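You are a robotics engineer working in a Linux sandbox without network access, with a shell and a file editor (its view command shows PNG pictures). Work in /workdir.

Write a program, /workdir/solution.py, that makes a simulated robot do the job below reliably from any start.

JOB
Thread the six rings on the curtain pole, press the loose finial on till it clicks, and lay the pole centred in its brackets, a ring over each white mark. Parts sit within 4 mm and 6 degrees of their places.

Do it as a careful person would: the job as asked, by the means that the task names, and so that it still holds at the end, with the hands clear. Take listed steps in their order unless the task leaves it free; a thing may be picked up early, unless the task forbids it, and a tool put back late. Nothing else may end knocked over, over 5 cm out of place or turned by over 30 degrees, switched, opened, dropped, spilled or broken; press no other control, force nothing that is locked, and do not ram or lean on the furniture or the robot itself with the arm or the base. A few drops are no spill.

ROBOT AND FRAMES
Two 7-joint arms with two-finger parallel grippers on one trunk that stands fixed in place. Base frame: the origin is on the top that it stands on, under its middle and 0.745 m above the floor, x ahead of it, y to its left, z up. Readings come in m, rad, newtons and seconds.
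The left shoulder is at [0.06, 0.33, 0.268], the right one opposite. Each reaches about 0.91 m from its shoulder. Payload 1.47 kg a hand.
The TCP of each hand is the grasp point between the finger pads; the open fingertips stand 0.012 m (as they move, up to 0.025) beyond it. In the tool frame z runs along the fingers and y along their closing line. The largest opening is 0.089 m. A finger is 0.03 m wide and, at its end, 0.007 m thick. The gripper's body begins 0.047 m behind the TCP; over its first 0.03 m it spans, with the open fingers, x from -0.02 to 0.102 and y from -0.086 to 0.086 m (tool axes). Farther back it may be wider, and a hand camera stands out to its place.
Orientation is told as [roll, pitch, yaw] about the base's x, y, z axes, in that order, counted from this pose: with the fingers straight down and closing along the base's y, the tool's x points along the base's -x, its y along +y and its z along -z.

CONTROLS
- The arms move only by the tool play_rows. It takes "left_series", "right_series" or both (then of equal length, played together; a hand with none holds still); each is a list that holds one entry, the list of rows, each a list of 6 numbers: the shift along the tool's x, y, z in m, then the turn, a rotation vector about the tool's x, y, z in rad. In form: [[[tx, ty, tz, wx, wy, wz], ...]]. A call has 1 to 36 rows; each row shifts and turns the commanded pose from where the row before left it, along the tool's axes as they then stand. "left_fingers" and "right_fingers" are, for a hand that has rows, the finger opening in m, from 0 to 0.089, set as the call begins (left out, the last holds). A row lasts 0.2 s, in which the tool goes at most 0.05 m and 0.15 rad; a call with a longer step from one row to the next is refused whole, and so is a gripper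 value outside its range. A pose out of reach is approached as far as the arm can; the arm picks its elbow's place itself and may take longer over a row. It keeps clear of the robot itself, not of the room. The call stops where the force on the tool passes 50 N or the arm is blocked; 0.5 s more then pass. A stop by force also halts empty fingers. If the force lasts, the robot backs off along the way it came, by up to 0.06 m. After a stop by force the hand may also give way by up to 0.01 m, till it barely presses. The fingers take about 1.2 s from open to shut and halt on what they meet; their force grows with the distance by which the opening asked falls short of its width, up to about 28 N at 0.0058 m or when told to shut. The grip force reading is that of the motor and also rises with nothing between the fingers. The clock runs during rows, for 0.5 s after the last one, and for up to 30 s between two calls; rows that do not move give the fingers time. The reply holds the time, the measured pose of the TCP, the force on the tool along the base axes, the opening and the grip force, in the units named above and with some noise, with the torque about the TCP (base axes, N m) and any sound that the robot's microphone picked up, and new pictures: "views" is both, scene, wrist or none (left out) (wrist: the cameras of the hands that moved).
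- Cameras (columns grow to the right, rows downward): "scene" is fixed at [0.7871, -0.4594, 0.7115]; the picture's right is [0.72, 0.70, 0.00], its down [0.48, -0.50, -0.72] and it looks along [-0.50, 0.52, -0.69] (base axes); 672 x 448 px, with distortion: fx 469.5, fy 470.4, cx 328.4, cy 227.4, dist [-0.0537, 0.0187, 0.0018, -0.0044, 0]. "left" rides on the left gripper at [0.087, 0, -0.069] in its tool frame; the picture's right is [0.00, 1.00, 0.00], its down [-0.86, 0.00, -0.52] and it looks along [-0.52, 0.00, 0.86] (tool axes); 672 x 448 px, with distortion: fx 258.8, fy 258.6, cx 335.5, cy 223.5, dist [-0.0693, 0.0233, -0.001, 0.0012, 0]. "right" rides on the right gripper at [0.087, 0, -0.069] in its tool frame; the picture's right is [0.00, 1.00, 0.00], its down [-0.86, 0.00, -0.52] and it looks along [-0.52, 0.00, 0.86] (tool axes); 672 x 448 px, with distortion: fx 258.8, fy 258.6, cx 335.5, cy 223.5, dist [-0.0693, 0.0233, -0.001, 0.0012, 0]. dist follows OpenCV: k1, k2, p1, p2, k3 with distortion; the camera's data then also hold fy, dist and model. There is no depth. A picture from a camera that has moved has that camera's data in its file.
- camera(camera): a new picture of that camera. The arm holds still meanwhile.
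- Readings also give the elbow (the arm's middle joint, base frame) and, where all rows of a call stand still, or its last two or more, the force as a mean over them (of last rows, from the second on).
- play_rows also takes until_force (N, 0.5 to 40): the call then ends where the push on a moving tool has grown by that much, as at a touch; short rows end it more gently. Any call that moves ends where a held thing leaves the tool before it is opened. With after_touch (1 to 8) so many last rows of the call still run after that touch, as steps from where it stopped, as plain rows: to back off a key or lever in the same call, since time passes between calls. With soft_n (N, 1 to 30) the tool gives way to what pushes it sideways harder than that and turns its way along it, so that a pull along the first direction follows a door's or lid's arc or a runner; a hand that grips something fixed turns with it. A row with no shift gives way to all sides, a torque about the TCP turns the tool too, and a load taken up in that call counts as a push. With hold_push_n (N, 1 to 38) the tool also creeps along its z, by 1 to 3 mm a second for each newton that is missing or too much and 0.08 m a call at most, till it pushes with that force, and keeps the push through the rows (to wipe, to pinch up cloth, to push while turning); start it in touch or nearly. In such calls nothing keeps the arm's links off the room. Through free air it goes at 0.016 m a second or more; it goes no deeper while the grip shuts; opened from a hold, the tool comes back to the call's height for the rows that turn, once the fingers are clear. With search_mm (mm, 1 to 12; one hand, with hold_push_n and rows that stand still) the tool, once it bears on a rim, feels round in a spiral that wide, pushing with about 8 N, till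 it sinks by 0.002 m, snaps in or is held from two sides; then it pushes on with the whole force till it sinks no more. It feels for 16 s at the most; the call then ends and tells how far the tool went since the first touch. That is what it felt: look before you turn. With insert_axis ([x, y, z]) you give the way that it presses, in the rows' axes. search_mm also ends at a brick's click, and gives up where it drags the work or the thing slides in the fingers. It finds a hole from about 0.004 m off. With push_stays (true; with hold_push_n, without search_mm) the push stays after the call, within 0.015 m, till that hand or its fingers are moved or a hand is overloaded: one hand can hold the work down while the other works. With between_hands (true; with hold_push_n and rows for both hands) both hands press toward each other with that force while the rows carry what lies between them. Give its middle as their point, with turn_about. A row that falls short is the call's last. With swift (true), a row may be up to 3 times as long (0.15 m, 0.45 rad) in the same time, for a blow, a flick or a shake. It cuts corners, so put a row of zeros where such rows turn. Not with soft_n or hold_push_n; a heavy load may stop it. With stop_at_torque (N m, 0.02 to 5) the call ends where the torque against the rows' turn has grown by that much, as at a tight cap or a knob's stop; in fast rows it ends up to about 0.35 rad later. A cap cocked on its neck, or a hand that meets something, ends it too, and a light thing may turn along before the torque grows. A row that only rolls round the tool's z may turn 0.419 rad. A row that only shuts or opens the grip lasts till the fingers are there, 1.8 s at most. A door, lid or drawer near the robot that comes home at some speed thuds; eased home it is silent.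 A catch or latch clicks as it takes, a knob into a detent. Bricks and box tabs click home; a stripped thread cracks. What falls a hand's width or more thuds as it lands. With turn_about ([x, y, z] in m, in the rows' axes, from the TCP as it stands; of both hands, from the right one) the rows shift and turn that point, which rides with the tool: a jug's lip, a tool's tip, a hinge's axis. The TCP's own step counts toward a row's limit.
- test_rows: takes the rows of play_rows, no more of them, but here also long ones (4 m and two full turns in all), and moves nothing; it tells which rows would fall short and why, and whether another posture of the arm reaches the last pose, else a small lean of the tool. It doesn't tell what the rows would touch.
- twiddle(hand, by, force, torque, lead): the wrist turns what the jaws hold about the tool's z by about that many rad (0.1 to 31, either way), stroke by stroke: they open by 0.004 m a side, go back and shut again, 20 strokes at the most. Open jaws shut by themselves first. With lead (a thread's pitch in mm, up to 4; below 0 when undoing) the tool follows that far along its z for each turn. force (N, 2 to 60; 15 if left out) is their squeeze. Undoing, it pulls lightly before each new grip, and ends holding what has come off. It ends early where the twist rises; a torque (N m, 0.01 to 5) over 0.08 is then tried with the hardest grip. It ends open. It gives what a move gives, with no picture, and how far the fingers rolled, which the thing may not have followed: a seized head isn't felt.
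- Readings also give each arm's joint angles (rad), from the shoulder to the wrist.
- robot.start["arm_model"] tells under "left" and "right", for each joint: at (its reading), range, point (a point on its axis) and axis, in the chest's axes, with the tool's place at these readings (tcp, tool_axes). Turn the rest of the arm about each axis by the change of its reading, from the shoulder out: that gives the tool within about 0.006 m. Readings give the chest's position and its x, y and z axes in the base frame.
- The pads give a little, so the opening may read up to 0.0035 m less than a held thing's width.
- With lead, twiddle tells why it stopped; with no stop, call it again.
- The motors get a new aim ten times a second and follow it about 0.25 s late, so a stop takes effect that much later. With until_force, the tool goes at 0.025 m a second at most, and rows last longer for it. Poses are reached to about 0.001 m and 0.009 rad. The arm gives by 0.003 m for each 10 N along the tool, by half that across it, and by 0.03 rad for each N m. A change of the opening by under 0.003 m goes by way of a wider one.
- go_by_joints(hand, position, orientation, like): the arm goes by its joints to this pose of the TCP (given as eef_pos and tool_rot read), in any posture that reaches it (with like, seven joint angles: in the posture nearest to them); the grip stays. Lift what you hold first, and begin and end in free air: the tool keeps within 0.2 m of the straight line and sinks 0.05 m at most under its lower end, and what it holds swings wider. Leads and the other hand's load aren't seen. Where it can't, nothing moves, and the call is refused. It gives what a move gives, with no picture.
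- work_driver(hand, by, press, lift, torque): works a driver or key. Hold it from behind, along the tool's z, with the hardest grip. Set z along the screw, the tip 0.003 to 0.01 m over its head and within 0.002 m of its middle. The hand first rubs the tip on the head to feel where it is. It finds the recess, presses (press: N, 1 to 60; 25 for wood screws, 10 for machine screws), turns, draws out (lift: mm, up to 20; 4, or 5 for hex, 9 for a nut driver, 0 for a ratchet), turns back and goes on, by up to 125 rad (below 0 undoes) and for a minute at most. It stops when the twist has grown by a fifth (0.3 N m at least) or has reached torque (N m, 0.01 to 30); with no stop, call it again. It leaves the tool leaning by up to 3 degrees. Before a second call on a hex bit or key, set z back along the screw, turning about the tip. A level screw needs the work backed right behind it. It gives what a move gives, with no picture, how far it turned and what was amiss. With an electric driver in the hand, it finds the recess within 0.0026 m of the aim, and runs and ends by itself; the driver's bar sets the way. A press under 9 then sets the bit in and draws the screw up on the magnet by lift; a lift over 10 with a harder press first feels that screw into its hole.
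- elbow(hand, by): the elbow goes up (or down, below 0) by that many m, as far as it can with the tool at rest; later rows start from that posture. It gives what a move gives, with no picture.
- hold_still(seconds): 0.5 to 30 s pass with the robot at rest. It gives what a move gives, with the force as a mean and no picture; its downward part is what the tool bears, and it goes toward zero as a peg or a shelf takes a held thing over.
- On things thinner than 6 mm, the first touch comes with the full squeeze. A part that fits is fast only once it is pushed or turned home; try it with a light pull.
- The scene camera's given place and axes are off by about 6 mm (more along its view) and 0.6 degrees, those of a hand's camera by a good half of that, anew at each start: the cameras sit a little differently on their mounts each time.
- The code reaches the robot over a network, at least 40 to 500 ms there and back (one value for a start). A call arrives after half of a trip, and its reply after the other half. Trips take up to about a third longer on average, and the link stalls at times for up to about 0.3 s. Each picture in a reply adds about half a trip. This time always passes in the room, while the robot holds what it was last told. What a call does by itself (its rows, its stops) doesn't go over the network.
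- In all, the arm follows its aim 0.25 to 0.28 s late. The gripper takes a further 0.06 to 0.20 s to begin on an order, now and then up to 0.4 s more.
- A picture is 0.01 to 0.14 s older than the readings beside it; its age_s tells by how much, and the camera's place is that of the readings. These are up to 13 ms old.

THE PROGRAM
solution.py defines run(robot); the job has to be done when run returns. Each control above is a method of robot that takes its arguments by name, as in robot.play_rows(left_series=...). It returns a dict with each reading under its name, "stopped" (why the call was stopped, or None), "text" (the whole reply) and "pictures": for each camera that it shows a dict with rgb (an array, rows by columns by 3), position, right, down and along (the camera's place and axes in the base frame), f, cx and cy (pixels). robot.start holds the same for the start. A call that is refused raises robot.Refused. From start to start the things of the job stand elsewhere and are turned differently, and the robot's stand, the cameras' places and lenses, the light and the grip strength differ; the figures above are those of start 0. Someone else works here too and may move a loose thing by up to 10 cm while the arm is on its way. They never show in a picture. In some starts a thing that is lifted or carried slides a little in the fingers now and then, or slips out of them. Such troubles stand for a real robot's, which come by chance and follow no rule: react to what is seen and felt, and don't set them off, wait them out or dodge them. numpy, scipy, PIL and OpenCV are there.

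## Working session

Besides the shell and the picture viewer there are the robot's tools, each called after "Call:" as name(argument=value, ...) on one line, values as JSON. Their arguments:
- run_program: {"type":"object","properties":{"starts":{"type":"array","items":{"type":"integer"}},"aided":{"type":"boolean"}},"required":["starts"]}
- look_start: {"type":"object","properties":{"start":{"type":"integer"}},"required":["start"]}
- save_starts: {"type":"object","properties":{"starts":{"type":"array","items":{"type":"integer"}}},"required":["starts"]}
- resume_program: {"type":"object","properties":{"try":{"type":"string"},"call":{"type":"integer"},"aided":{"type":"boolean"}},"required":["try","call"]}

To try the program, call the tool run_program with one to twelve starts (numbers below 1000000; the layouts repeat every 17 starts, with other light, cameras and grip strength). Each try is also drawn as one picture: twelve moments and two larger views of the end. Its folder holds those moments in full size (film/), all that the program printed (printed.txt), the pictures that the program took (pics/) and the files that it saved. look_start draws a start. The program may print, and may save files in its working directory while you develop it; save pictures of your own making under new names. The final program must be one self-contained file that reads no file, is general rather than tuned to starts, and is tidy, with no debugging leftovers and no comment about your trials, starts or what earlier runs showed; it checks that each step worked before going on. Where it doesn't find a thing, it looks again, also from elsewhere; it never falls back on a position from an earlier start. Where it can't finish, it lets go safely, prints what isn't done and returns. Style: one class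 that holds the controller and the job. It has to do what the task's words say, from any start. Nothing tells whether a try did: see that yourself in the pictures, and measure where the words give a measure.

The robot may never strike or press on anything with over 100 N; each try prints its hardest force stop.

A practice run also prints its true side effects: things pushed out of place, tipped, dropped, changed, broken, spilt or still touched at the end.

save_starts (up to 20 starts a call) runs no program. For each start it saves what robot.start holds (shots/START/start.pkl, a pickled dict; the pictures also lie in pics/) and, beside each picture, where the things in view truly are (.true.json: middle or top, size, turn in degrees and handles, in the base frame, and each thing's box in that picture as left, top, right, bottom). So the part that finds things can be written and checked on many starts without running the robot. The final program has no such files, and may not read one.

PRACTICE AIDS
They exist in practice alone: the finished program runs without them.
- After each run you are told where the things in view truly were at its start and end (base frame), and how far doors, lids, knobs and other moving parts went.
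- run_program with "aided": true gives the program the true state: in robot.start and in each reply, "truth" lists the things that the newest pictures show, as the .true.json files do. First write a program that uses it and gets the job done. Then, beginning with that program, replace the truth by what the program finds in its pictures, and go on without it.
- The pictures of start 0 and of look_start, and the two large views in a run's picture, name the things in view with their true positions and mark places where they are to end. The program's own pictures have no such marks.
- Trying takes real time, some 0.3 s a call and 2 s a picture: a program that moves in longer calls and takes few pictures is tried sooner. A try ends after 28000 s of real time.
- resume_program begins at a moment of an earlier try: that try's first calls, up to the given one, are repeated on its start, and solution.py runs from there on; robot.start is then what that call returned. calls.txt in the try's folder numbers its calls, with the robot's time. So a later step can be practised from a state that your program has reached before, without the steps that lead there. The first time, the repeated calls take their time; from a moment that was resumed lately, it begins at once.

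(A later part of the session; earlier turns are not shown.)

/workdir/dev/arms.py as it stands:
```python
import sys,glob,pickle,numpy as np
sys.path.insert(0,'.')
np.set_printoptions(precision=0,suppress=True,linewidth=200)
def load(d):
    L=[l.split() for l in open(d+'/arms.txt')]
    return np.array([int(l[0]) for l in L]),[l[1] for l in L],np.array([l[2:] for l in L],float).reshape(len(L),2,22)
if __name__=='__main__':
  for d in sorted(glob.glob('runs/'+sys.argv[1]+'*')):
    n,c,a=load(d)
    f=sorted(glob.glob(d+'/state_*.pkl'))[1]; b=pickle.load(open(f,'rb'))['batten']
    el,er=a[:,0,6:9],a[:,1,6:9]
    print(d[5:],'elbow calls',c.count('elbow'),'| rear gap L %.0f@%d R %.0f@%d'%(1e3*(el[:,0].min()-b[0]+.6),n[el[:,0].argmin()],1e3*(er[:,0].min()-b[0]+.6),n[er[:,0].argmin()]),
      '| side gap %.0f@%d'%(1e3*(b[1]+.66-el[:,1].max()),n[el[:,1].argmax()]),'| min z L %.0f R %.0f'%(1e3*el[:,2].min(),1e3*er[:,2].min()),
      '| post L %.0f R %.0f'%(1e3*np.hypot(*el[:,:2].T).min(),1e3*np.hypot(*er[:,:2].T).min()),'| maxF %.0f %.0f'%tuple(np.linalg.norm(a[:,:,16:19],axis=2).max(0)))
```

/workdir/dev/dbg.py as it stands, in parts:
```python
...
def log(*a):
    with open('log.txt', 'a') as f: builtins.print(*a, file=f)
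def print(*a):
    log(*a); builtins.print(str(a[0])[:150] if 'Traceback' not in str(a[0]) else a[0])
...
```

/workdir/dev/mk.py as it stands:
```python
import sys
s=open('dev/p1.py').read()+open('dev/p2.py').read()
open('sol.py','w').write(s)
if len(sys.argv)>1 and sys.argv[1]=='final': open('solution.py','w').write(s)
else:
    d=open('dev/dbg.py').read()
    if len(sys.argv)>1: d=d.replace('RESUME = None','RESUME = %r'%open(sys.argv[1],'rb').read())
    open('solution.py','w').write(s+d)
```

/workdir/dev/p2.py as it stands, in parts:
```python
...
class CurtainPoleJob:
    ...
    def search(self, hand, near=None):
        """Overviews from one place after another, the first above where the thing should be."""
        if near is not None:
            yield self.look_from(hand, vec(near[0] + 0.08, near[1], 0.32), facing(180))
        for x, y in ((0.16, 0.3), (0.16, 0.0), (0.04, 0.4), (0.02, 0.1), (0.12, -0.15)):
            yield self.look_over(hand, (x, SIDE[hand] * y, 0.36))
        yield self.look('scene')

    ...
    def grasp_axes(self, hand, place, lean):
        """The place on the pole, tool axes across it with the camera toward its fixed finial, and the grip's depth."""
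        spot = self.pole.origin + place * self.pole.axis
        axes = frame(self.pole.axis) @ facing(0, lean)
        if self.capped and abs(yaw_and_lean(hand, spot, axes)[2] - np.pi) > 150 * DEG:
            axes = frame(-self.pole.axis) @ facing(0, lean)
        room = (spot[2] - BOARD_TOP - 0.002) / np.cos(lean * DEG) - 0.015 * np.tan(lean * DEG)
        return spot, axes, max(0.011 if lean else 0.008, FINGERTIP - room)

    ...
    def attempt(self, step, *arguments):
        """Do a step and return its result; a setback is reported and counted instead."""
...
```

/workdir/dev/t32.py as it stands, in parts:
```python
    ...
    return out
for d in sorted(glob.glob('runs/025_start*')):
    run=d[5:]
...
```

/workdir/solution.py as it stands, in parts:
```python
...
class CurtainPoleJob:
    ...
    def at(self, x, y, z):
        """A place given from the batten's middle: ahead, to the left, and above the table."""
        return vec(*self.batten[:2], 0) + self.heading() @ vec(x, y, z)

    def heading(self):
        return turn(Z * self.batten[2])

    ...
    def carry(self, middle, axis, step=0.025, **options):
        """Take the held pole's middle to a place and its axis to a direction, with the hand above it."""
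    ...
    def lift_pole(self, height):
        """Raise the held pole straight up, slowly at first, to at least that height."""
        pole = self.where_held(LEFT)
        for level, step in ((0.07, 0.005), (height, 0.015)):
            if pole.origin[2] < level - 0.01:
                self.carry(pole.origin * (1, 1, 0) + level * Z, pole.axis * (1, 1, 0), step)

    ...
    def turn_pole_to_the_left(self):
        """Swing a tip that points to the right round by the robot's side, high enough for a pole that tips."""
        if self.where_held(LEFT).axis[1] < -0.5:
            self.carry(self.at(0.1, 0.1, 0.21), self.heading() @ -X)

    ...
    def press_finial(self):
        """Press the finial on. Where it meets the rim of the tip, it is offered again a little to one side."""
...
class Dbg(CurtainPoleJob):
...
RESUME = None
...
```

```bash
cd /workdir && cp dev/p1.py tmp/p1_027.py && cp dev/p2.py tmp/p2_027.py; grep -n "" runs/027_start40/log.txt | sed -n '20,200p' | grep -v -E "   T |batten \[" | cut -c1-185 | head -110
```

```text
20:[112 160s] finial grip [  0.   0. 150.] [ 0.  0. 10.] 0.034 True 1.01
21:[125 180s]  held finial at [-1.3  0.6  9.9] [ 1.5 -0.  57.3] moved [-1.8  0.5  0.2] [ 1.3 -0.3 -0. ] err [-0.4 -0.9 -0. ] tilt 29.3/29
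22:[140 204s]  held pole tip moved [ -0.4   0.4 -10. ] err [-0.3  0.4 -0.2] tilt 91.6/92 yaw -89.9/8.0 0.32
23:   >> [145] heard: snap
24:[146 218s]    touch right [-0.2 -1.8 -0.2] [-0.4, -1.5, -0.4] [0.0, 0.01, 0.05]
25:[146 218s]   depth 17.5 True [-0.4, -1.5, -0.4]
27:[167 249s]  held pole tip moved [ -0.2 -14.9 -91.2] err [-1.1 -0.9 -0.1] tilt 107.9/108 yaw 89.7/-122.0 0.64
28:[170 253s]  held pole tip moved [-0.5 -0.5 -3.4] err [-1.1 -1.5 -0.2] tilt 90.6/91 yaw 89.9/-177.0 0.70
29:[175 262s]    touch left [-0.1 -0.1  7.7] [-0.1, -0.2, -1.8] [-0.02, 0.01, 0.0]
30:[176 264s] lay [  0.   31.6 135.4] rings [-34.8   7.2  49.2  91.2 133.2 175.2] [-20.7  21.8  66.3 118.2 186. ] [59, 71, 86, 86, 47]
31:Setback: the pole came down on something.
33:[195 292s]  held pole tip moved [ -0.1   0.2 -11.5] err [-1.1 -1.1 -0.1] tilt 92.2/92 yaw 89.9/-169.0 0.66
34:[198 295s]  held pole tip moved [ 0.8 -0.6 -0.9] err [-0.2 -2.   0. ] tilt 90.0/90 yaw 89.6/180.0 0.69
35:[203 305s]    touch left [ 0.  -0.3  7.4] [-0.4, 0.2, -2.1] [-0.04, 0.02, -0.04]
36:[204 307s] lay [ -0.3  31.8 134.9] rings [-34.8   7.2  49.2  91.2 133.2 175.2] [-23.9  18.9  64.9 115.2 168.2 183.4] [84, 92, 95, 72, 15, 56]
37:Setback: the pole came down on something.
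39:[223 336s]  held pole tip moved [-1.1  0.1 -1.5] err [-1.1 -0.9 -0.2] tilt 90.0/90 yaw 90.2/-180.0 0.64
40:[226 338s]  held pole tip moved [ 0.9 -0.2 -0.6] err [-1.2 -1.9 -1. ] tilt 90.0/90 yaw 89.5/180.0 0.68
41:[231 348s]    touch left [-0.3 -0.3  7.5] [-0.4, 0.3, -0.7] [0.02, 0.01, 0.02]
42:[232 350s] lay [ -0.4  31.4 135.3] rings [-34.8   7.2  49.2  91.2 133.2 175.2] [-23.5  19.2  65.5 114.8 170.1 186.9] [86, 88, 91, 66, 15, 55]
43:Setback: the pole came down on something.
45:[251 378s]  held pole tip moved [-0.7  0.4 -2.3] err [-0.8 -1.4  0.4] tilt 90.1/90 yaw 90.1/-179.0 0.63
46:[254 380s]  held pole tip moved [ 0.7 -0.2 -0.6] err [-1.2 -2.  -0.5] tilt 90.2/90 yaw 89.9/-178.0 0.68
47:[259 390s]    touch left [-0.6  0.3  7.8] [-0.7, 0.4, 1.1] [-0.04, -0.02, 0.0]
48:[260 392s] lay [  1.1  32.2 135. ] rings [-34.8   7.2  49.2  91.2 133.2 175.2] [-23.7  19.3  65.4 112.6 171.2 187.1] [89, 87, 92, 66, 15, 59]
49:Setback: the pole came down on something.
51:[279 418s]  held pole tip moved [-0.6  0.1  2.7] err [-1.3 -1.1  0.3] tilt 89.4/89 yaw 90.2/177.0 0.64
52:[282 421s]  held pole tip moved [ 0.8  0.  -1. ] err [-1.  -1.7 -0.4] tilt 90.2/90 yaw 90.0/-179.0 0.70
53:[287 431s]    touch left [-0.1 -0.9  8. ] [0.4, 0.3, 1.3] [-0.04, 0.03, -0.02]
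54:[288 433s] lay [  0.7  33.1 135.1] rings [-34.8   7.2  49.2  91.2 133.2 175.2] [-23.6  19.2  65.6 110.7 167.4 182.9] [85, 90, 87, 69, 15, 55]
55:Setback: the pole came down on something.
57:[306 459s]  held pole tip moved [-1.   0.3  2.6] err [-1.  -1.6 -0.6] tilt 89.3/89 yaw 89.9/176.0 0.63
58:[309 462s]  held pole tip moved [ 1.1 -0.6 -0.4] err [-1.2 -1.2  0.1] tilt 89.9/90 yaw 89.8/180.0 0.69
59:[318 478s] lay [-0.5 31.9 76.2] rings [-34.8   7.2  49.2  91.2 133.2 175.2] [-23.5  19.7  66.  109.1 169.7 183.7] [85, 88, 89, 68, 19, 58]
61:[328 490s] inspect [395.3 -91.2  -0.2] shift 32.8 err [-0.2 -1.4 -0. ] tilt 90.0/90 yaw 90.0/180.0
62:    y [  9.1  51.5  97.8 137.8 215.6 221.7] skew [15.1 13.9 14.5  1.   6.6  0.3] roll [-180. -180.  174.  153.  142.  141.] sc [75, 73, 69, 70, 50, 30] [110, 116, 57, 28, 67, 28]
65:[367 552s] inspect [395.4 -91.1  -0.2] shift 32.7 err [-0.1 -1.3 -0. ] tilt 90.0/90 yaw 90.0/180.0
66:    y [-137.    51.5   97.8  137.9  159.9  166.9] skew [ 0.9 14.2 14.6  0.6  4.4  1.9] roll [ 151. -180.  174.  179.  148.  179.] sc [74, 73, 69, 71, 44, 46] [25, 117, 61, 20, 57, 22
69:[391 588s] inspect [395.4 -91.1  -0.3] shift 33.0 err [-0.  -1.1  0.1] tilt 90.1/90 yaw 90.0/180.0
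70:    y [-136.8   51.4   97.8  137.9  204.7  210. ] skew [ 1.2 14.1 14.4  0.6  4.   0.9] roll [ 147. -180.  174.  147.  147.  138.] sc [74, 72, 68, 73, 54, 31] [21, 112, 56, 22, 103, 7
73:[415 626s] inspect [395.3 -91.1  -0.6] shift 33.0 err [-0.2 -1.2 -0.1] tilt 90.0/90 yaw 90.1/180.0
74:    y [-136.8   51.4   97.6  137.7  157.2  165.1] skew [ 0.8 13.8 14.5  0.3  0.3  0.7] roll [-180. -180.  174. -180.  144. -180.] sc [75, 71, 68, 73, 43, 45] [20, 110, 50, 20, 48, 13
77:[490 735s] inspect [395.2 -91.2   0.5] shift 32.5 err [-0.5 -1.8 -0.1] tilt 90.0/90 yaw 90.0/180.0
78:    y [-137.3  -57.6    2.5   62.3  205.2  209.4] skew [0.9 2.1 0.7 2.1 2.1 3.8] roll [-180. -180.  170. -180.  145.  141.] sc [73, 72, 79, 72, 54, 30] [20, 128, 120, 123, 65, 51]
81:[515 772s] inspect [395.3 -91.1  -0.4] shift 32.8 err [-0.3 -1.3  0.2] tilt 90.1/90 yaw 90.0/180.0
82:    y [-137.1  -57.9    2.3   62.   159.1  165.6] skew [0.8 1.5 0.8 1.9 3.7 1.3] roll [-180. -180.  169. -180.  149. -180.] sc [73, 72, 79, 71, 45, 45] [20, 122, 106, 114, 49, 17]
85:[542 810s] inspect [395.3 -91.   -0.1] shift 32.6 err [-0.6 -1.3 -0.2] tilt 90.0/90 yaw 90.0/180.0
86:    y [-137.1  -57.8    2.3   62.   204.2  208.1] skew [1.  1.5 0.2 1.7 3.3 6.6] roll [-180. -180.  169. -180.  146.  142.] sc [73, 72, 79, 71, 55, 29] [14, 129, 115, 124, 88, 57]
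89:[570 849s] inspect [395.5 -91.1   0.4] shift 32.6 err [-0.4 -1.5 -0.2] tilt 90.0/90 yaw 90.0/180.0
90:    y [-137.   -57.9    2.6   62.3  159.5  165.8] skew [0.8 1.2 1.  2.2 5.4 2.4] roll [-180. -180.  169. -180. -180. -180.] sc [74, 71, 79, 73, 48, 32] [19, 121, 117, 117, 18, 16]
93:[594 887s] inspect [395.4 -91.    0.4] shift 32.8 err [-0.4 -1.2 -0. ] tilt 90.0/90 yaw 90.1/-180.0
94:    y [-136.7  -57.3    2.5   61.7  204.3  208.3] skew [0.9 2.3 0.6 1.8 1.3 3.9] roll [-180. -180.  169. -180.  143. -180.] sc [74, 71, 79, 70, 54, 28] [17, 117, 110, 112, 62, 17]
97:[619 925s] inspect [395.3 -91.1  -0.1] shift 32.7 err [-0.6 -1.4 -0.2] tilt 90.0/90 yaw 90.0/-180.0
98:    y [-136.9  -57.7    2.3   62.   159.4  165.9] skew [0.9 1.5 0.6 2.  4.  3.6] roll [-180. -180.  169. -180.  142. -180.] sc [74, 70, 79, 71, 47, 38] [16, 120, 115, 113, 34, 13]
101:[645 964s] inspect [395.2 -91.1   0.1] shift 32.7 err [-0.7 -1.4 -0.3] tilt 90.1/90 yaw 90.1/-180.0
102:    y [-137.   -57.8    2.5   62.   204.4  209. ] skew [0.9 1.5 0.6 1.8 0.9 2.7] roll [-180. -180.  168. -180. -180. -180.] sc [73, 70, 79, 72, 54, 26] [23, 130, 116, 133, 16, 9]
105:[673 1007s] inspect [395.4 -91.1   0. ] shift 32.8 err [-0.4 -1.3  0. ] tilt 90.0/90 yaw 90.1/-180.0
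106:    y [-137.   -57.7    2.6   61.8  159.3  166.5] skew [1.2 1.8 0.5 1.7 3.6 2. ] roll [-180. -180.  168. -180.  141. -150.] sc [73, 70, 79, 72, 44, 47] [23, 117, 105, 109, 38, 28]
109:[699 1047s] inspect [395.3 -91.   -0.3] shift 32.7 err [-0.5 -1.3 -0.2] tilt 90.0/90 yaw 90.1/-180.0
110:    y [-136.9  -57.7    2.4   61.9  204.5  209.8] skew [0.8 1.2 0.3 1.9 4.2 1. ] roll [-180. -180.  168. -180.  143. -180.] sc [74, 72, 79, 72, 55, 36] [24, 120, 111, 127, 101, 19]
113:[724 1086s] inspect [395.4 -91.1  -0.5] shift 32.7 err [-0.7 -1.4 -0.5] tilt 90.1/90 yaw 90.1/-180.0
114:    y [-137.   -57.8    2.5   61.7  158.7  166. ] skew [0.7 2.2 1.  2.  5.5 4.2] roll [-180. -180.  168.  179.  148. -180.] sc [74, 73, 80, 73, 42, 41] [20, 113, 104, 105, 61, 23]
117:[748 1122s] inspect [395.1 -91.1  -0.4] shift 32.9 err [-0.5 -1.2  0.1] tilt 90.0/90 yaw 90.1/-180.0
118:    y [-136.9  -57.6    2.5   61.9  203.6  209.1] skew [0.8 1.9 0.7 1.8 3.8 4.6] roll [-180. -180.  168. -180.  150.  146.] sc [73, 72, 80, 72, 56, 30] [17, 129, 111, 122, 51, 37]
121:[773 1156s] inspect [395.3 -91.1   0.1] shift 32.7 err [ 0.4 -1.4 -0.2] tilt 90.1/90 yaw 90.1/-180.0
122:    y [-137.1  -57.8    2.4   61.9  159.6  180.6] skew [ 0.9  1.6  0.5  1.8  6.6 39.1] roll [-180. -180.  169.  179.  146. -142.] sc [74, 71, 80, 71, 59, 44] [19, 128, 121, 121, 86,
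125:[799 1191s] inspect [395.2 -91.1  -0.2] shift 33.0 err [ 0.  -1.1 -0.1] tilt 90.1/90 yaw 90.3/-180.0
126:    y [-136.8  -57.6    2.5   62.2  159.4  209.1] skew [0.8 1.7 0.4 2.3 2.6 5.3] roll [-180. -179.  168. -180.  150. -180.] sc [73, 70, 79, 73, 68, 72] [20, 132, 110, 129, 94, 19]
128:[812 1210s] round ('left', np.float64(0.06700000000000016), 0) 0.63
130:[823 1223s]  held pole tip moved [-0.7 -1.3 -0. ] err [-0.7 -1.3 -0.3] tilt 89.9/90 yaw 90.4/180.0 0.56
131:[826 1226s]  held pole tip moved [ 0.1 -0.2 -0.2] err [-0.9 -0.9 -0.6] tilt 90.1/90 yaw 89.7/-180.0 0.60
132:[834 1242s] lay [ 0.1 -0.1 75.7] rings [-169.8  -90.6  -30.5   29.2  126.4  176.1] [-169.7  -90.2  -29.9   29.7  126.7  178. ] [86, 86, 88, 89, 63, 60]
134:[844 1252s] inspect [394.7 -90.9   3.5] shift 0.2 err [ 0.4 -0.7  0.2] tilt 90.0/90 yaw 90.2/-180.0
135:    y [-170.2  -90.   -29.6   29.4  126.3  176.2] skew [1.4 2.8 1.9 1.4 2.4 5.9] roll [ 179. -179.  165.  179.  149.  179.] sc [63, 63, 78, 78, 75, 66] [65, 63, 142, 114, 137, 17]
137:[852 1265s] round ('right', np.float64(0.06700000000000016), 0) 0.64
139:[904 1351s] inspect [394.8 -90.7   1.5] shift -0.9 err [-0.5 -0.6 -0.1] tilt 90.1/90 yaw 90.2/-180.0
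140:    y [-171.3  -92.6  -31.5   27.6  125.6  173.7] skew [1.3 0.8 0.3 0.7 0.3 2.5] roll [-10.   2.  -9.  -6. -49.   5.] sc [67, 66, 77, 74, 76, 64] [15, 36, 39, 42, 25, 25]
143:[984 1464s] inspect [394.7 -90.8   1.9] shift -1.1 err [-0.5 -0.9 -0. ] tilt 90.0/90 yaw 90.2/-180.0
144:    y [-176.2  -91.1  -30.4   29.1   90.3  173.7] skew [2.5 1.1 0.8 0.8 1.4 2.1] roll [ -1.  -2.  -2.   2. -28.  -1.] sc [70, 65, 78, 80, 65, 64] [22, 40, 30, 54, 68, 21]
147:[1008 1498s] inspect [394.7 -90.9   1.7] shift -1.5 err [-0.4 -1.4  0.1] tilt 90.0/90 yaw 90.1/-180.0
148:    y [-176.3  -90.9  -30.7   29.1   89.5  173.4] skew [1.8 1.  0.3 0.7 1.2 2.2] roll [-1. -5. -1.  0. -6. -1.] sc [69, 65, 78, 80, 66, 63] [19, 62, 45, 63, 60, 20]
150:Not done: centring the pole and its rings.
```

```bash
cd /workdir && for d in runs/027_start*; do echo $d; grep -E -A1 "held finial" $d/log.txt | grep -v "^--" | cut -c1-170; grep -c "touch right" $d/log.txt; grep -E "depth.*True" $d/log.txt; done
```

```text
runs/027_start34
[127 179s]  held finial at [-0.7  0.6  8.8] [11.1 -1.7 56.2] moved [-0.6  0.7  0.1] [ 1.2 -1.6 -0.2] err [-0.7 -0.8 -0.1] tilt 29.6/29
[144 205s]  held pole tip moved [ 0.5 -0.7 -1.2] err [0.4 0.7 0.7] tilt 90.4/90 yaw -90.2/0.0 0.29
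1
[150 218s]   depth 17.5 True [0.1, -0.6, -0.9]
runs/027_start35
[159 263s]  held finial at [ 0.2  0.3 11.6] [ 1.2 -0.5 57.3] moved [0.9 0.3 0.5] [ 1.1 -0.4 -0. ] err [-0.7 -0.  -0.5] tilt 30.3/31
   >> [160] heard: thud
[191 316s]  held finial at [ 0.7 -0.3  9.8] [56.5  4.8  8.4] moved [ 0.8 -0.3 -0.1] [-0.8  4.5 10. ] err [ 0.5 -0.4  0.3] tilt 70.1/70
[205 344s]  held pole tip moved [ -0.5   0.4 -16.1] err [ 0.3 -0.   0.3] tilt 93.0/93 yaw -89.9/15.0 0.33
[278 488s]  held finial at [ 0.7 -0.6  9.4] [55.  11.9 10.9] moved [ 0.  -0.3 -0.4] [-1.5  7.   2.5] err [ 0.4 -0.5  0.6] tilt 64.5/65
[293 516s]  held pole tip moved [ -0.1   1.6 -33.8] err [ 0.2 -0.2  1.9] tilt 96.9/96 yaw -89.8/30.0 0.33
7
[301 536s]   depth 18.4 True [-1.0, 0.9, 0.7]
runs/027_start36
[123 178s]  held finial at [-0.6  0.1 10.3] [ 1.2  1.9 57.3] moved [ 1.   0.1 -0.1] [ 1.  2. -0.] err [ 1.3 -1.1 -0. ] tilt 28.0/29
[139 204s]  held pole tip moved [ 0.4  0.7 -2. ] err [ 1.2  0.6 -0.5] tilt 90.1/90 yaw -89.8/1.0 0.31
0
[145 218s]   depth 17.1 True [-1.4, 0.4, 0.6]
runs/027_start37
[125 180s]  held finial at [ 0.7 -0.7 10.7] [11.8 -0.3 56.1] moved [ 0.9 -0.7  0.1] [ 1.7 -0.3 -0.3] err [0.8 0.1 0.3] tilt 28.1/28
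[141 206s]  held pole tip moved [-0.1  1.  -1.2] err [ 0.2  0.3 -0.1] tilt 90.0/90 yaw -90.2/0.0 0.25
1
[148 221s]   depth 17.4 True [0.1, -0.8, -0.2]
runs/027_start38
[124 201s]  held finial at [-0.6  0.5 11.5] [ 1.3 -0.2 57.3] moved [-0.4  0.5 -0. ] [ 1.1 -0.3 -0. ] err [ 0.  -0.4  0.4] tilt 29.7/30
Setback: the right hand lost what it held.
[171 278s]  held finial at [2.  0.7 9.2] [ 54.2 -16.6   8.1] moved [ 0.6  0.7 -0.4] [2.2 6.5 1.4] err [ 0.1 -0.8  0.5] tilt 81.8/81
[187 306s]  held pole tip moved [ 0.8 -0.5 -1.8] err [-0.2 -0.1  0.4] tilt 90.2/90 yaw -89.9/1.0 0.24
1
[197 330s]   depth 18.3 True [0.8, -3.6, -1.3]
runs/027_start39
[125 210s]  held finial at [-0.3  0.5 11. ] [ 1.8  0.2 57.3] moved [-1.6  0.5  0.3] [ 1.7  0.  -0. ] err [-0.9 -0.6  0.1] tilt 29.4/30
[141 238s]  held pole tip moved [ 0.8 -0.1 -0.6] err [-0.3  0.3  1.2] tilt 89.9/90 yaw -89.7/-2.0 0.30
1
[147 253s]   depth 17.3 True [0.2, -0.9, -1.0]
runs/027_start40
[125 180s]  held finial at [-1.3  0.6  9.9] [ 1.5 -0.  57.3] moved [-1.8  0.5  0.2] [ 1.3 -0.3 -0. ] err [-0.4 -0.9 -0. ] tilt 29.3/29
[140 204s]  held pole tip moved [ -0.4   0.4 -10. ] err [-0.3  0.4 -0.2] tilt 91.6/92 yaw -89.9/8.0 0.32
1
[146 218s]   depth 17.5 True [-0.4, -1.5, -0.4]
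runs/027_start41
[124 215s]  held finial at [ 0.1 -0.2 11.3] [ 0.4  0.3 57.3] moved [ 0.1 -0.2  1.1] [ 0.4  0.4 -0. ] err [ 0.9 -0.5  0.4] tilt 29.4/29
[140 247s]  held pole tip moved [-0.1 -0.1 -0. ] err [ 0.4 -0.1  0. ] tilt 90.0/90 yaw -90.0/0.0 0.29
1
[146 262s]   depth 18.4 True [-0.7, -1.7, 0.3]
runs/027_start42
[125 206s]  held finial at [-1.9  0.1 11.4] [ 7.2  3.6 56.7] moved [-1.1  0.1  0.6] [ 2.4  3.5 -0.4] err [-1.   0.4  0.5] tilt 24.8/25
Setback: the right hand lost what it held.
[159 263s]  held finial at [ 0.3  0.  12.2] [52.9 13.6 17.3] moved [-0.1  0.1 -0.9] [  6.6  13.7 -16.5] err [-0.6 -0.3  0.7] tilt 58.2/58
[175 291s]  held pole tip moved [-1.  -1.1 -0.2] err [ 0.4 -0.3  0.1] tilt 89.9/90 yaw -90.3/-1.0 0.29
0
[182 308s]   depth 17.8 True [-1.2, -0.4, -0.2]
runs/027_start43
[130 200s]  held finial at [ 1.   0.4 10.9] [ 1.3  1.  57.3] moved [-0.8  0.4  0.9] [ 1.3  0.8 -0. ] err [-0.6  0.  -0.7] tilt 28.8/29
[146 227s]  held pole tip moved [-0.   1.4 -1.6] err [ 0.7  1.7 -0.9] tilt 90.0/90 yaw -90.2/0.0 0.31
1
[152 242s]   depth 16.7 True [-0.2, -0.3, -1.2]
runs/027_start44
[124 174s]  held finial at [-0.5 -0.1  8.1] [ 55.6 -10.7   8.9] moved [ 1.1 -0.1 -2.3] [ -1.5 -10.5  14.3] err [ 0.5 -1.1  1.5] tilt 77.5/78
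[140 198s]  held pole tip moved [-0.5 -0.5  0. ] err [-1.   0.3  1.5] tilt 90.2/90 yaw -89.9/-1.0 0.25
1
[149 219s]   depth 18.8 True [-0.3, -1.2, 0.2]
runs/027_start45
[128 238s]  held finial at [2.8 0.2 9.2] [ 0.3  1.6 57.3] moved [ 1.9  0.3 -0.8] [ 0.   1.9 -0. ] err [ 1.9 -1.   1.1] tilt 28.3/29
[145 274s]  held pole tip moved [-0.6  0.5 -2.2] err [0.3 0.7 0.3] tilt 90.3/90 yaw -90.1/1.0 0.31
1
[151 289s]   depth 16.1 True [2.3, -0.9, -1.5]
```

```bash
cd /workdir && cat > dev/t33.py <<'EOF'
from ov import *
from arms import load
import re
np.set_printoptions(precision=2)
for d in sorted(glob.glob('runs/025_start*')+glob.glob('runs/027_start*')):
    run=d[5:]; k,c,a=load(d)
    L=open(d+'/log.txt').read().split('\n')
    out=[]
    for i,l in enumerate(L):
        if 'held pole' in l and ('finial' in L[i-1] or 'batten' in L[i-1]):
            n=int(l[1:].split()[0]); j=list(k).index(n)
            t=re.search(r'tilt [\d.]+/(\d+)',l)
            out.append('%s n%d tilt %s Fz %.1f Mx %.2f'%('press' if 'finial' in L[i-1] else 'lay',n,t.group(1) if t else '?',a[j-2:j+1,0,18].mean(),a[j-2:j+1,0,19].mean()))
    print(run,' | '.join(out[:4]))
EOF
python3 dev/t33.py
```

```text
025_start17 press n216 tilt 90 Fz -2.2 Mx 0.05 | press n268 tilt 90 Fz -2.2 Mx 0.07 | press n319 tilt 90 Fz -2.3 Mx 0.06 | press n407 tilt 90 Fz -1.3 Mx 0.09
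025_start20 press n132 tilt 90 Fz -1.6 Mx 0.05 | press n172 tilt 90 Fz -2.4 Mx 0.07 | lay n209 tilt 103 Fz -2.0 Mx -0.18 | lay n280 tilt 90 Fz -1.7 Mx -0.03
025_start22 press n144 tilt 90 Fz -1.7 Mx 0.06 | lay n173 tilt 94 Fz -1.9 Mx -0.16 | lay n245 tilt 90 Fz -2.7 Mx -0.07
025_start24 press n144 tilt 90 Fz -2.3 Mx 0.06 | lay n171 tilt 95 Fz -1.7 Mx -0.13 | lay n248 tilt 90 Fz -1.7 Mx -0.07
025_start25 press n129 tilt 90 Fz -1.7 Mx 0.08 | lay n156 tilt 90 Fz -1.2 Mx -0.17 | lay n229 tilt 90 Fz -1.4 Mx -0.03
025_start26 press n136 tilt 90 Fz -1.2 Mx 0.08 | lay n163 tilt 90 Fz -1.4 Mx -0.11 | lay n234 tilt 90 Fz -1.6 Mx -0.05
025_start27 press n130 tilt 90 Fz -2.2 Mx 0.05 | lay n156 tilt 90 Fz -1.7 Mx -0.14 | lay n226 tilt 90 Fz -2.1 Mx -0.07
025_start28 press n132 tilt 90 Fz -1.8 Mx 0.08 | lay n156 tilt 101 Fz -2.3 Mx -0.19 | lay n225 tilt 90 Fz -2.4 Mx -0.06
025_start29 press n130 tilt 93 Fz -2.0 Mx 0.06 | lay n157 tilt 90 Fz -1.8 Mx -0.17 | lay n234 tilt 90 Fz -1.4 Mx -0.08
025_start30 press n127 tilt 90 Fz -2.0 Mx 0.08 | press n176 tilt 90 Fz -1.9 Mx 0.08 | lay n225 tilt 90 Fz -2.0 Mx -0.18 | lay n295 tilt 90 Fz -2.4 Mx -0.08
025_start31 press n140 tilt 92 Fz -1.8 Mx 0.05 | lay n171 tilt 92 Fz -1.1 Mx -0.14 | lay n203 tilt 93 Fz -1.5 Mx -0.14 | lay n275 tilt 90 Fz -2.5 Mx -0.05
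025_start33 press n126 tilt 90 Fz -2.0 Mx 0.06 | lay n159 tilt 98 Fz -1.4 Mx -0.15 | lay n186 tilt 102 Fz -1.6 Mx -0.11 | lay n255 tilt 90 Fz -2.0 Mx -0.07
027_start34 press n144 tilt 90 Fz -1.8 Mx 0.07 | lay n174 tilt 93 Fz -2.2 Mx -0.18 | lay n251 tilt 90 Fz -1.9 Mx -0.08
027_start35 press n205 tilt 93 Fz -1.8 Mx 0.06 | press n293 tilt 96 Fz -2.0 Mx 0.07 | lay n323 tilt 90 Fz -2.3 Mx -0.16 | lay n393 tilt 90 Fz -2.5 Mx -0.12
027_start36 press n139 tilt 90 Fz -1.6 Mx 0.10 | lay n167 tilt 90 Fz -2.6 Mx -0.19 | lay n235 tilt 90 Fz -1.9 Mx -0.07
027_start37 press n141 tilt 90 Fz -2.5 Mx 0.05 | lay n170 tilt 90 Fz -1.8 Mx -0.17 | lay n243 tilt 90 Fz -0.9 Mx -0.08
027_start38 press n187 tilt 90 Fz -1.5 Mx 0.09 | lay n217 tilt 92 Fz -2.6 Mx -0.16 | lay n287 tilt 90 Fz -1.7 Mx -0.08
027_start39 press n141 tilt 90 Fz -1.3 Mx 0.03 | lay n169 tilt 90 Fz -2.1 Mx -0.16 | lay n237 tilt 90 Fz -1.8 Mx -0.06
027_start40 press n140 tilt 92 Fz -2.0 Mx 0.05 | lay n167 tilt 108 Fz -2.0 Mx -0.19 | lay n195 tilt 92 Fz -2.2 Mx -0.17 | lay n223 tilt 90 Fz -2.3 Mx -0.18
027_start41 press n140 tilt 90 Fz -1.8 Mx 0.09 | lay n170 tilt 94 Fz -3.4 Mx -0.16 | lay n246 tilt 90 Fz -2.2 Mx -0.09
027_start42 press n175 tilt 90 Fz -1.0 Mx 0.06 | lay n205 tilt 90 Fz -2.3 Mx -0.13 | lay n280 tilt 90 Fz -2.3 Mx -0.08
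027_start43 press n146 tilt 90 Fz -1.6 Mx 0.08 | lay n173 tilt 90 Fz -1.9 Mx -0.17 | lay n241 tilt 90 Fz -2.8 Mx -0.05
027_start44 press n140 tilt 90 Fz -1.8 Mx 0.07 | lay n171 tilt 91 Fz -1.7 Mx -0.19 | lay n245 tilt 90 Fz -2.4 Mx -0.06
027_start45 press n145 tilt 90 Fz -1.5 Mx 0.08 | lay n173 tilt 91 Fz -2.4 Mx -0.16 | lay n242 tilt 90 Fz -2.6 Mx -0.04
```

View /workdir/runs/027_start40/film.png

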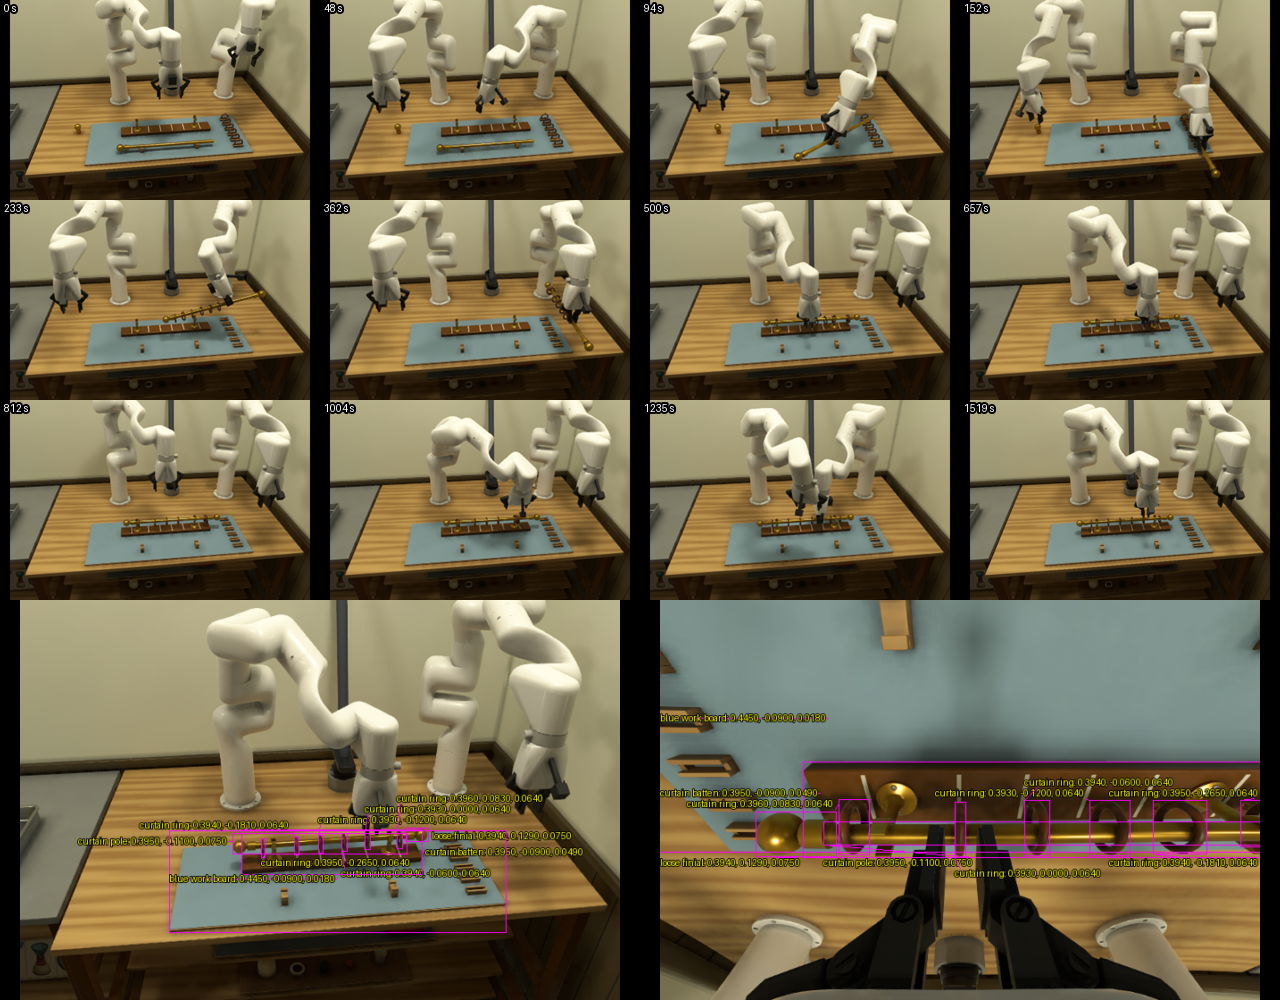

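```bash
cd /workdir && ls runs/027_start40/state_* | head -7 && sed -n 143,168p runs/027_start40/calls.txt | tr '\n' ';' && python3 dev/mk.py runs/027_start40/state_112.pkl && cat >> solution.py <<'EOF'

class Exp(Dbg):
    watch = False
    def call(self, control, **a):
        r = Dbg.call(self, control, **a)
        if (self.clicked or self.capped) and control != 'camera':
            self.peek(control + ' ' + ' '.join(k for k in a if 'series' in k or 'fing' in k))
        return r
    def peek(self, what):
        q = self.robot.camera(camera='left')
        t = [t for t in q['truth'] if t['name'] == 'curtain pole'][0]
        builtins.print('%.1f' % q['clock'], what, 'tilt', t['tilt'], t['centre'], 'grip', q['left_grip_force'], q['left_width'])
def run(robot):
    job = Exp(robot); vars(job).update(pickle.loads(RESUME))
    job.press_finial()
    for k in range(3):
        job.call('hold_still', seconds=3)
    job.lift_pole(0.21); job.turn_pole_to_the_left(); job.carry(job.at(0, 0, 0.21), job.heading() @ Y)
EOF
```

```text
runs/027_start40/state_000.pkl
runs/027_start40/state_036.pkl
runs/027_start40/state_095.pkl
runs/027_start40/state_112.pkl
runs/027_start40/state_152.pkl
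runs/027_start40/state_182.pkl
runs/027_start40/state_210.pkl
143 209.1 s play_rows;144 210.1 s play_rows;145 215.7 s play_rows;146 218.2 s play_rows;147 219.6 s play_rows;148 221.2 s play_rows;149 222.2 s elbow;150 224.2 s play_rows;151 226.3 s play_rows;152 228.5 s play_rows;153 229.6 s play_rows;154 231.4 s play_rows;155 232.9 s elbow;156 235.2 s play_rows;157 237.6 s play_rows;158 239.9 s play_rows;159 242.3 s play_rows;160 243.8 s play_rows;161 244.8 s play_rows;162 246.4 s play_rows;163 246.5 s camera;164 248.0 s play_rows;165 249.4 s play_rows;166 249.6 s camera;167 249.8 s camera;168 252.6 s play_rows;
```

Call:
resume_program(try="027_start40", call=112, aided=true)

```text
start 40: the program crashed; ended at 218 s after 34 calls; force stops 0; side effects: cp pole is still touched; cp finial is still touched; picture: runs/028_start40/film.png
truly, at the start (base frame, m): curtain pole middle [0.531, -0.109, 0.037], turned 180.0 degrees; curtain ring middle [0.55, 0.24, 0.034], turned 0.0 degrees; curtain ring middle [0.508, 0.24, 0.034], turned 0.0 degrees; curtain ring middle [0.466, 0.24, 0.034], turned 0.0 degrees; curtain ring middle [0.424, 0.24, 0.034], turned 0.0 degrees; curtain ring middle [0.382, 0.24, 0.034], turned 0.0 degrees; curtain ring middle [0.34, 0.24, 0.034], turned 0.0 degrees; loose finial middle [0.355, -0.538, 0.028], turned -49.0 degrees; curtain batten middle [0.395, -0.09, 0.049], turned 90.0 degrees; blue work board middle [0.445, -0.09, 0.018], turned 90.0 degrees
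truly, at the end (base frame, m): curtain pole middle [0.464, 0.139, 0.148], turned 9.0 degrees; curtain ring middle [0.464, 0.155, 0.145], turned 90.0 degrees; curtain ring middle [0.464, 0.113, 0.143], turned 90.0 degrees; curtain ring middle [0.464, 0.071, 0.142], turned 90.0 degrees; curtain ring middle [0.463, 0.029, 0.141], turned 89.0 degrees; curtain ring middle [0.462, -0.013, 0.139], turned 89.0 degrees; curtain ring middle [0.463, -0.055, 0.138], turned 89.0 degrees; loose finial middle [0.463, -0.1, 0.14], turned -2.0 degrees; blue work board middle [0.445, -0.09, 0.018], turned 90.0 degrees; curtain batten middle [0.395, -0.09, 0.049], turned 90.0 degrees
Traceback (most recent call last):
  File "solution.py", line 1398, in run
    job.press_finial()
    ~~~~~~~~~~~~~~~~^^
  File "solution.py", line 1097, in press_finial
    self.offer_finial(SOCKET + 0.002, aside, 0.001, touch=2)
    ~~~~~~~~~~~~~~~~~^^^^^^^^^^^^^^^^^^^^^^^^^^^^^^^^^^^^^^^
  File "solution.py", line 1068, in offer_finial
    return self.move(RIGHT, goal, axes, grip.origin + MOUTH * grip.axis, step, **options)
           ~~~~~~~~~^^^^^^^^^^^^^^^^^^^^^^^^^^^^^^^^^^^^^^^^^^^^^^^^^^^^^^^^^^^^^^^^^^^^^
  File "solution.py", line 1317, in move
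    ok = CurtainPoleJob.move(self, hand, goal, axes, point, *a, **k)
  File "solution.py", line 665, in move
    while not self.play(hand, self.rows_to(hand, goal, axes, point, step), **options):
              ~~~~~~~~~^^^^^^^^^^^^^^^^^^^^^^^^^^^^^^^^^^^^^^^^^^^^^^^^^^^^^^^^^^^^^^
  File "solution.py", line 625, in play
    stop = self.call('play_rows', **{hand + '_series': [rows[first:first + 36]]}, **options)['stopped']
           ~~~~~~~~~^^^^^^^^^^^^^^^^^^^^^^^^^^^^^^^^^^^^^^^^^^^^^^^^^^^^^^^^^^^^^^^^^^^^^^^^
  File "solution.py", line 1390, in call
    self.peek(control + ' ' + ' '.join(k for k in a if 'series' in k or 'fing' in k))
    ~~~~~~~~~^^^^^^^^^^^^^^^^^^^^^^^^^^^^^^^^^^^^^^^^^^^^^^^^^^^^^^^^^^^^^^^^^^^^^^^^
  File "solution.py", line 1395, in peek
    builtins.print('%.1f' % q['clock'], what, 'tilt', t['tilt'], t['centre'], 'grip', q['left_grip_force'], q['left_width'])
                            ~^^^^^^^^^
KeyError: 'clock'
```

```bash
cd /workdir && sed -i "s/        builtins.print('%.1f' % q\['clock'\], what, 'tilt', t\['tilt'\], t\['centre'\], 'grip', q\['left_grip_force'\], q\['left_width'\])/        q = self.readings; builtins.print('%.1f' % q['clock'], what, 'tilt', t['tilt'], t['centre'], 'grip', q['left_grip_force'], q['left_width'])/" solution.py && tail -12 solution.py | head -5
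```

```text
            self.peek(control + ' ' + ' '.join(k for k in a if 'series' in k or 'fing' in k))
        return r
    def peek(self, what):
        q = self.robot.camera(camera='left')
        t = [t for t in q['truth'] if t['name'] == 'curtain pole'][0]
```

Call:
resume_program(try="027_start40", call=112, aided=true)

```text
start 40: the program ran to its end; ended at 260 s after 70 calls; force stops 0; side effects: cp pole is still touched; picture: runs/029_start40/film.png
truly, at the start (base frame, m): curtain pole middle [0.531, -0.109, 0.037], turned 180.0 degrees; curtain ring middle [0.55, 0.24, 0.034], turned 0.0 degrees; curtain ring middle [0.508, 0.24, 0.034], turned 0.0 degrees; curtain ring middle [0.466, 0.24, 0.034], turned 0.0 degrees; curtain ring middle [0.424, 0.24, 0.034], turned 0.0 degrees; curtain ring middle [0.382, 0.24, 0.034], turned 0.0 degrees; curtain ring middle [0.34, 0.24, 0.034], turned 0.0 degrees; loose finial middle [0.355, -0.538, 0.028], turned -49.0 degrees; curtain batten middle [0.395, -0.09, 0.049], turned 90.0 degrees; blue work board middle [0.445, -0.09, 0.018], turned 90.0 degrees
truly, at the end (base frame, m): curtain pole middle [0.394, -0.112, 0.189], turned -123.0 degrees; curtain ring middle [0.393, -0.126, 0.19], turned -89.0 degrees; curtain ring middle [0.394, -0.086, 0.178], turned -88.0 degrees; curtain ring middle [0.394, -0.046, 0.165], turned -88.0 degrees; curtain ring middle [0.394, -0.003, 0.152], turned -87.0 degrees; curtain ring middle [0.395, 0.053, 0.134], turned -91.0 degrees; curtain ring middle [0.395, 0.088, 0.123], turned -90.0 degrees; loose finial middle [0.395, 0.116, 0.118], turned 165.0 degrees; curtain batten middle [0.395, -0.09, 0.049], turned 90.0 degrees; blue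 work board middle [0.445, -0.09, 0.018], turned 90.0 degrees
217.7 play_rows right_series tilt 92 [0.464, 0.139, 0.146] grip 28.1 0.0154
219.7 play_rows right_series tilt 92 [0.464, 0.14, 0.147] grip 28.2 0.0154
221.4 play_rows right_series right_fingers tilt 95 [0.465, 0.14, 0.143] grip 28.1 0.0154
224.0 play_rows right_series tilt 99 [0.465, 0.141, 0.137] grip 27.7 0.0154
225.1 elbow  tilt 101 [0.465, 0.141, 0.136] grip 27.5 0.0154
227.5 play_rows right_series tilt 103 [0.465, 0.141, 0.133] grip 28.1 0.0154
229.8 play_rows right_series tilt 104 [0.465, 0.142, 0.131] grip 27.9 0.0154
232.2 play_rows right_series tilt 105 [0.465, 0.142, 0.131] grip 27.8 0.0154
236.0 hold_still  tilt 105 [0.465, 0.142, 0.131] grip 27.6 0.0154
239.8 hold_still  tilt 105 [0.465, 0.142, 0.13] grip 28.4 0.0154
243.6 hold_still  tilt 106 [0.465, 0.142, 0.129] grip 27.6 0.0154
245.8 play_rows left_series tilt 105 [0.464, 0.142, 0.192] grip 27.9 0.0154
247.2 elbow  tilt 105 [0.464, 0.142, 0.193] grip 27.3 0.0154
249.6 play_rows left_series tilt 106 [0.482, 0.066, 0.191] grip 27.9 0.0154
250.7 elbow  tilt 106 [0.481, 0.066, 0.192] grip 28.2 0.0154
253.4 play_rows left_series tilt 107 [0.516, 0.009, 0.19] grip 27.9 0.0154
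254.5 elbow  tilt 107 [0.516, 0.009, 0.19] grip 28.5 0.0154
256.9 play_rows left_series tilt 107 [0.445, -0.044, 0.19] grip 27.8 0.0154
259.7 play_rows left_series tilt 107 [0.394, -0.113, 0.189] grip 28.3 0.0154
```

```bash
cd /workdir && sed -i 's/max(0.011 if lean else 0.008, FINGERTIP - room)/max(0.016 if lean else 0.008, FINGERTIP - room)/' dev/p2.py && cat > dev/exp_tip.py <<'EOF'

class Exp(Dbg):
    def call(self, control, **a):
        r = Dbg.call(self, control, **a)
        if self.capped and control == 'play_rows' or control == 'hold_still':
            self.peek(control + ' ' + ' '.join(k for k in a if 'series' in k or 'fing' in k))
        return r
    def peek(self, what):
        q = self.robot.camera(camera='left')
        t = [t for t in q['truth'] if t['name'] == 'curtain pole'][0]
        q = self.readings; builtins.print('%.1f' % q['clock'], what, 'tilt', t['tilt'], t['centre'], 'grip', q['left_grip_force'], q['left_width'])
def run(robot):
    job = Exp(robot); vars(job).update(pickle.loads(RESUME))
    while not job.capped and job.setbacks < 4: job.attempt(job.next_step)
    for k in range(2):
        job.call('hold_still', seconds=5)
    job.lift_pole(0.21); job.turn_pole_to_the_left(); job.carry(job.at(0, 0, 0.21), job.heading() @ Y)
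EOF
python3 dev/mk.py runs/027_start40/state_036.pkl && cat dev/exp_tip.py >> solution.py
```

```text
(no output)
```

Call:
resume_program(try="027_start40", call=36, aided=true)

```text
start 40: the program ran to its end; ended at 252 s after 136 calls; force stops 0; side effects: cp pole is still touched; picture: runs/030_start40/film.png
truly, at the start (base frame, m): curtain pole middle [0.531, -0.109, 0.037], turned 180.0 degrees; curtain ring middle [0.55, 0.24, 0.034], turned 0.0 degrees; curtain ring middle [0.508, 0.24, 0.034], turned 0.0 degrees; curtain ring middle [0.466, 0.24, 0.034], turned 0.0 degrees; curtain ring middle [0.424, 0.24, 0.034], turned 0.0 degrees; curtain ring middle [0.382, 0.24, 0.034], turned 0.0 degrees; curtain ring middle [0.34, 0.24, 0.034], turned 0.0 degrees; loose finial middle [0.355, -0.538, 0.028], turned -49.0 degrees; curtain batten middle [0.395, -0.09, 0.049], turned 90.0 degrees; blue work board middle [0.445, -0.09, 0.018], turned 90.0 degrees
truly, at the end (base frame, m): curtain pole middle [0.393, -0.109, 0.199], turned -141.0 degrees; curtain ring middle [0.392, -0.126, 0.198], turned -90.0 degrees; curtain ring middle [0.392, -0.084, 0.192], turned -90.0 degrees; curtain ring middle [0.392, -0.042, 0.185], turned -90.0 degrees; curtain ring middle [0.392, -0.001, 0.178], turned -90.0 degrees; curtain ring middle [0.392, 0.041, 0.171], turned -90.0 degrees; curtain ring middle [0.392, 0.083, 0.164], turned -88.0 degrees; loose finial middle [0.393, 0.126, 0.161], turned 172.0 degrees; curtain batten middle [0.395, -0.09, 0.049], turned 90.0 degrees; blue work board middle [0.445, -0.09, 0.018], turned 90.0 degrees
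215.8 play_rows right_series right_fingers tilt 92 [0.465, 0.139, 0.147] grip 27.9 0.0158
217.4 play_rows right_series tilt 94 [0.465, 0.139, 0.145] grip 28.0 0.0158
219.7 play_rows right_series tilt 95 [0.465, 0.139, 0.144] grip 28.1 0.0158
221.9 play_rows right_series tilt 96 [0.465, 0.14, 0.143] grip 28.4 0.0158
224.3 play_rows right_series tilt 96 [0.465, 0.14, 0.143] grip 27.8 0.0158
230.2 hold_still  tilt 96 [0.465, 0.14, 0.143] grip 27.7 0.0158
236.0 hold_still  tilt 96 [0.465, 0.14, 0.143] grip 27.8 0.0158
238.0 play_rows left_series tilt 97 [0.465, 0.139, 0.204] grip 27.6 0.0158
241.7 play_rows left_series tilt 98 [0.48, 0.065, 0.203] grip 27.6 0.0158
245.3 play_rows left_series tilt 99 [0.514, 0.009, 0.201] grip 27.9 0.0158
248.7 play_rows left_series tilt 99 [0.445, -0.042, 0.201] grip 27.7 0.0158
251.3 play_rows left_series tilt 99 [0.393, -0.109, 0.199] grip 27.9 0.0158
```

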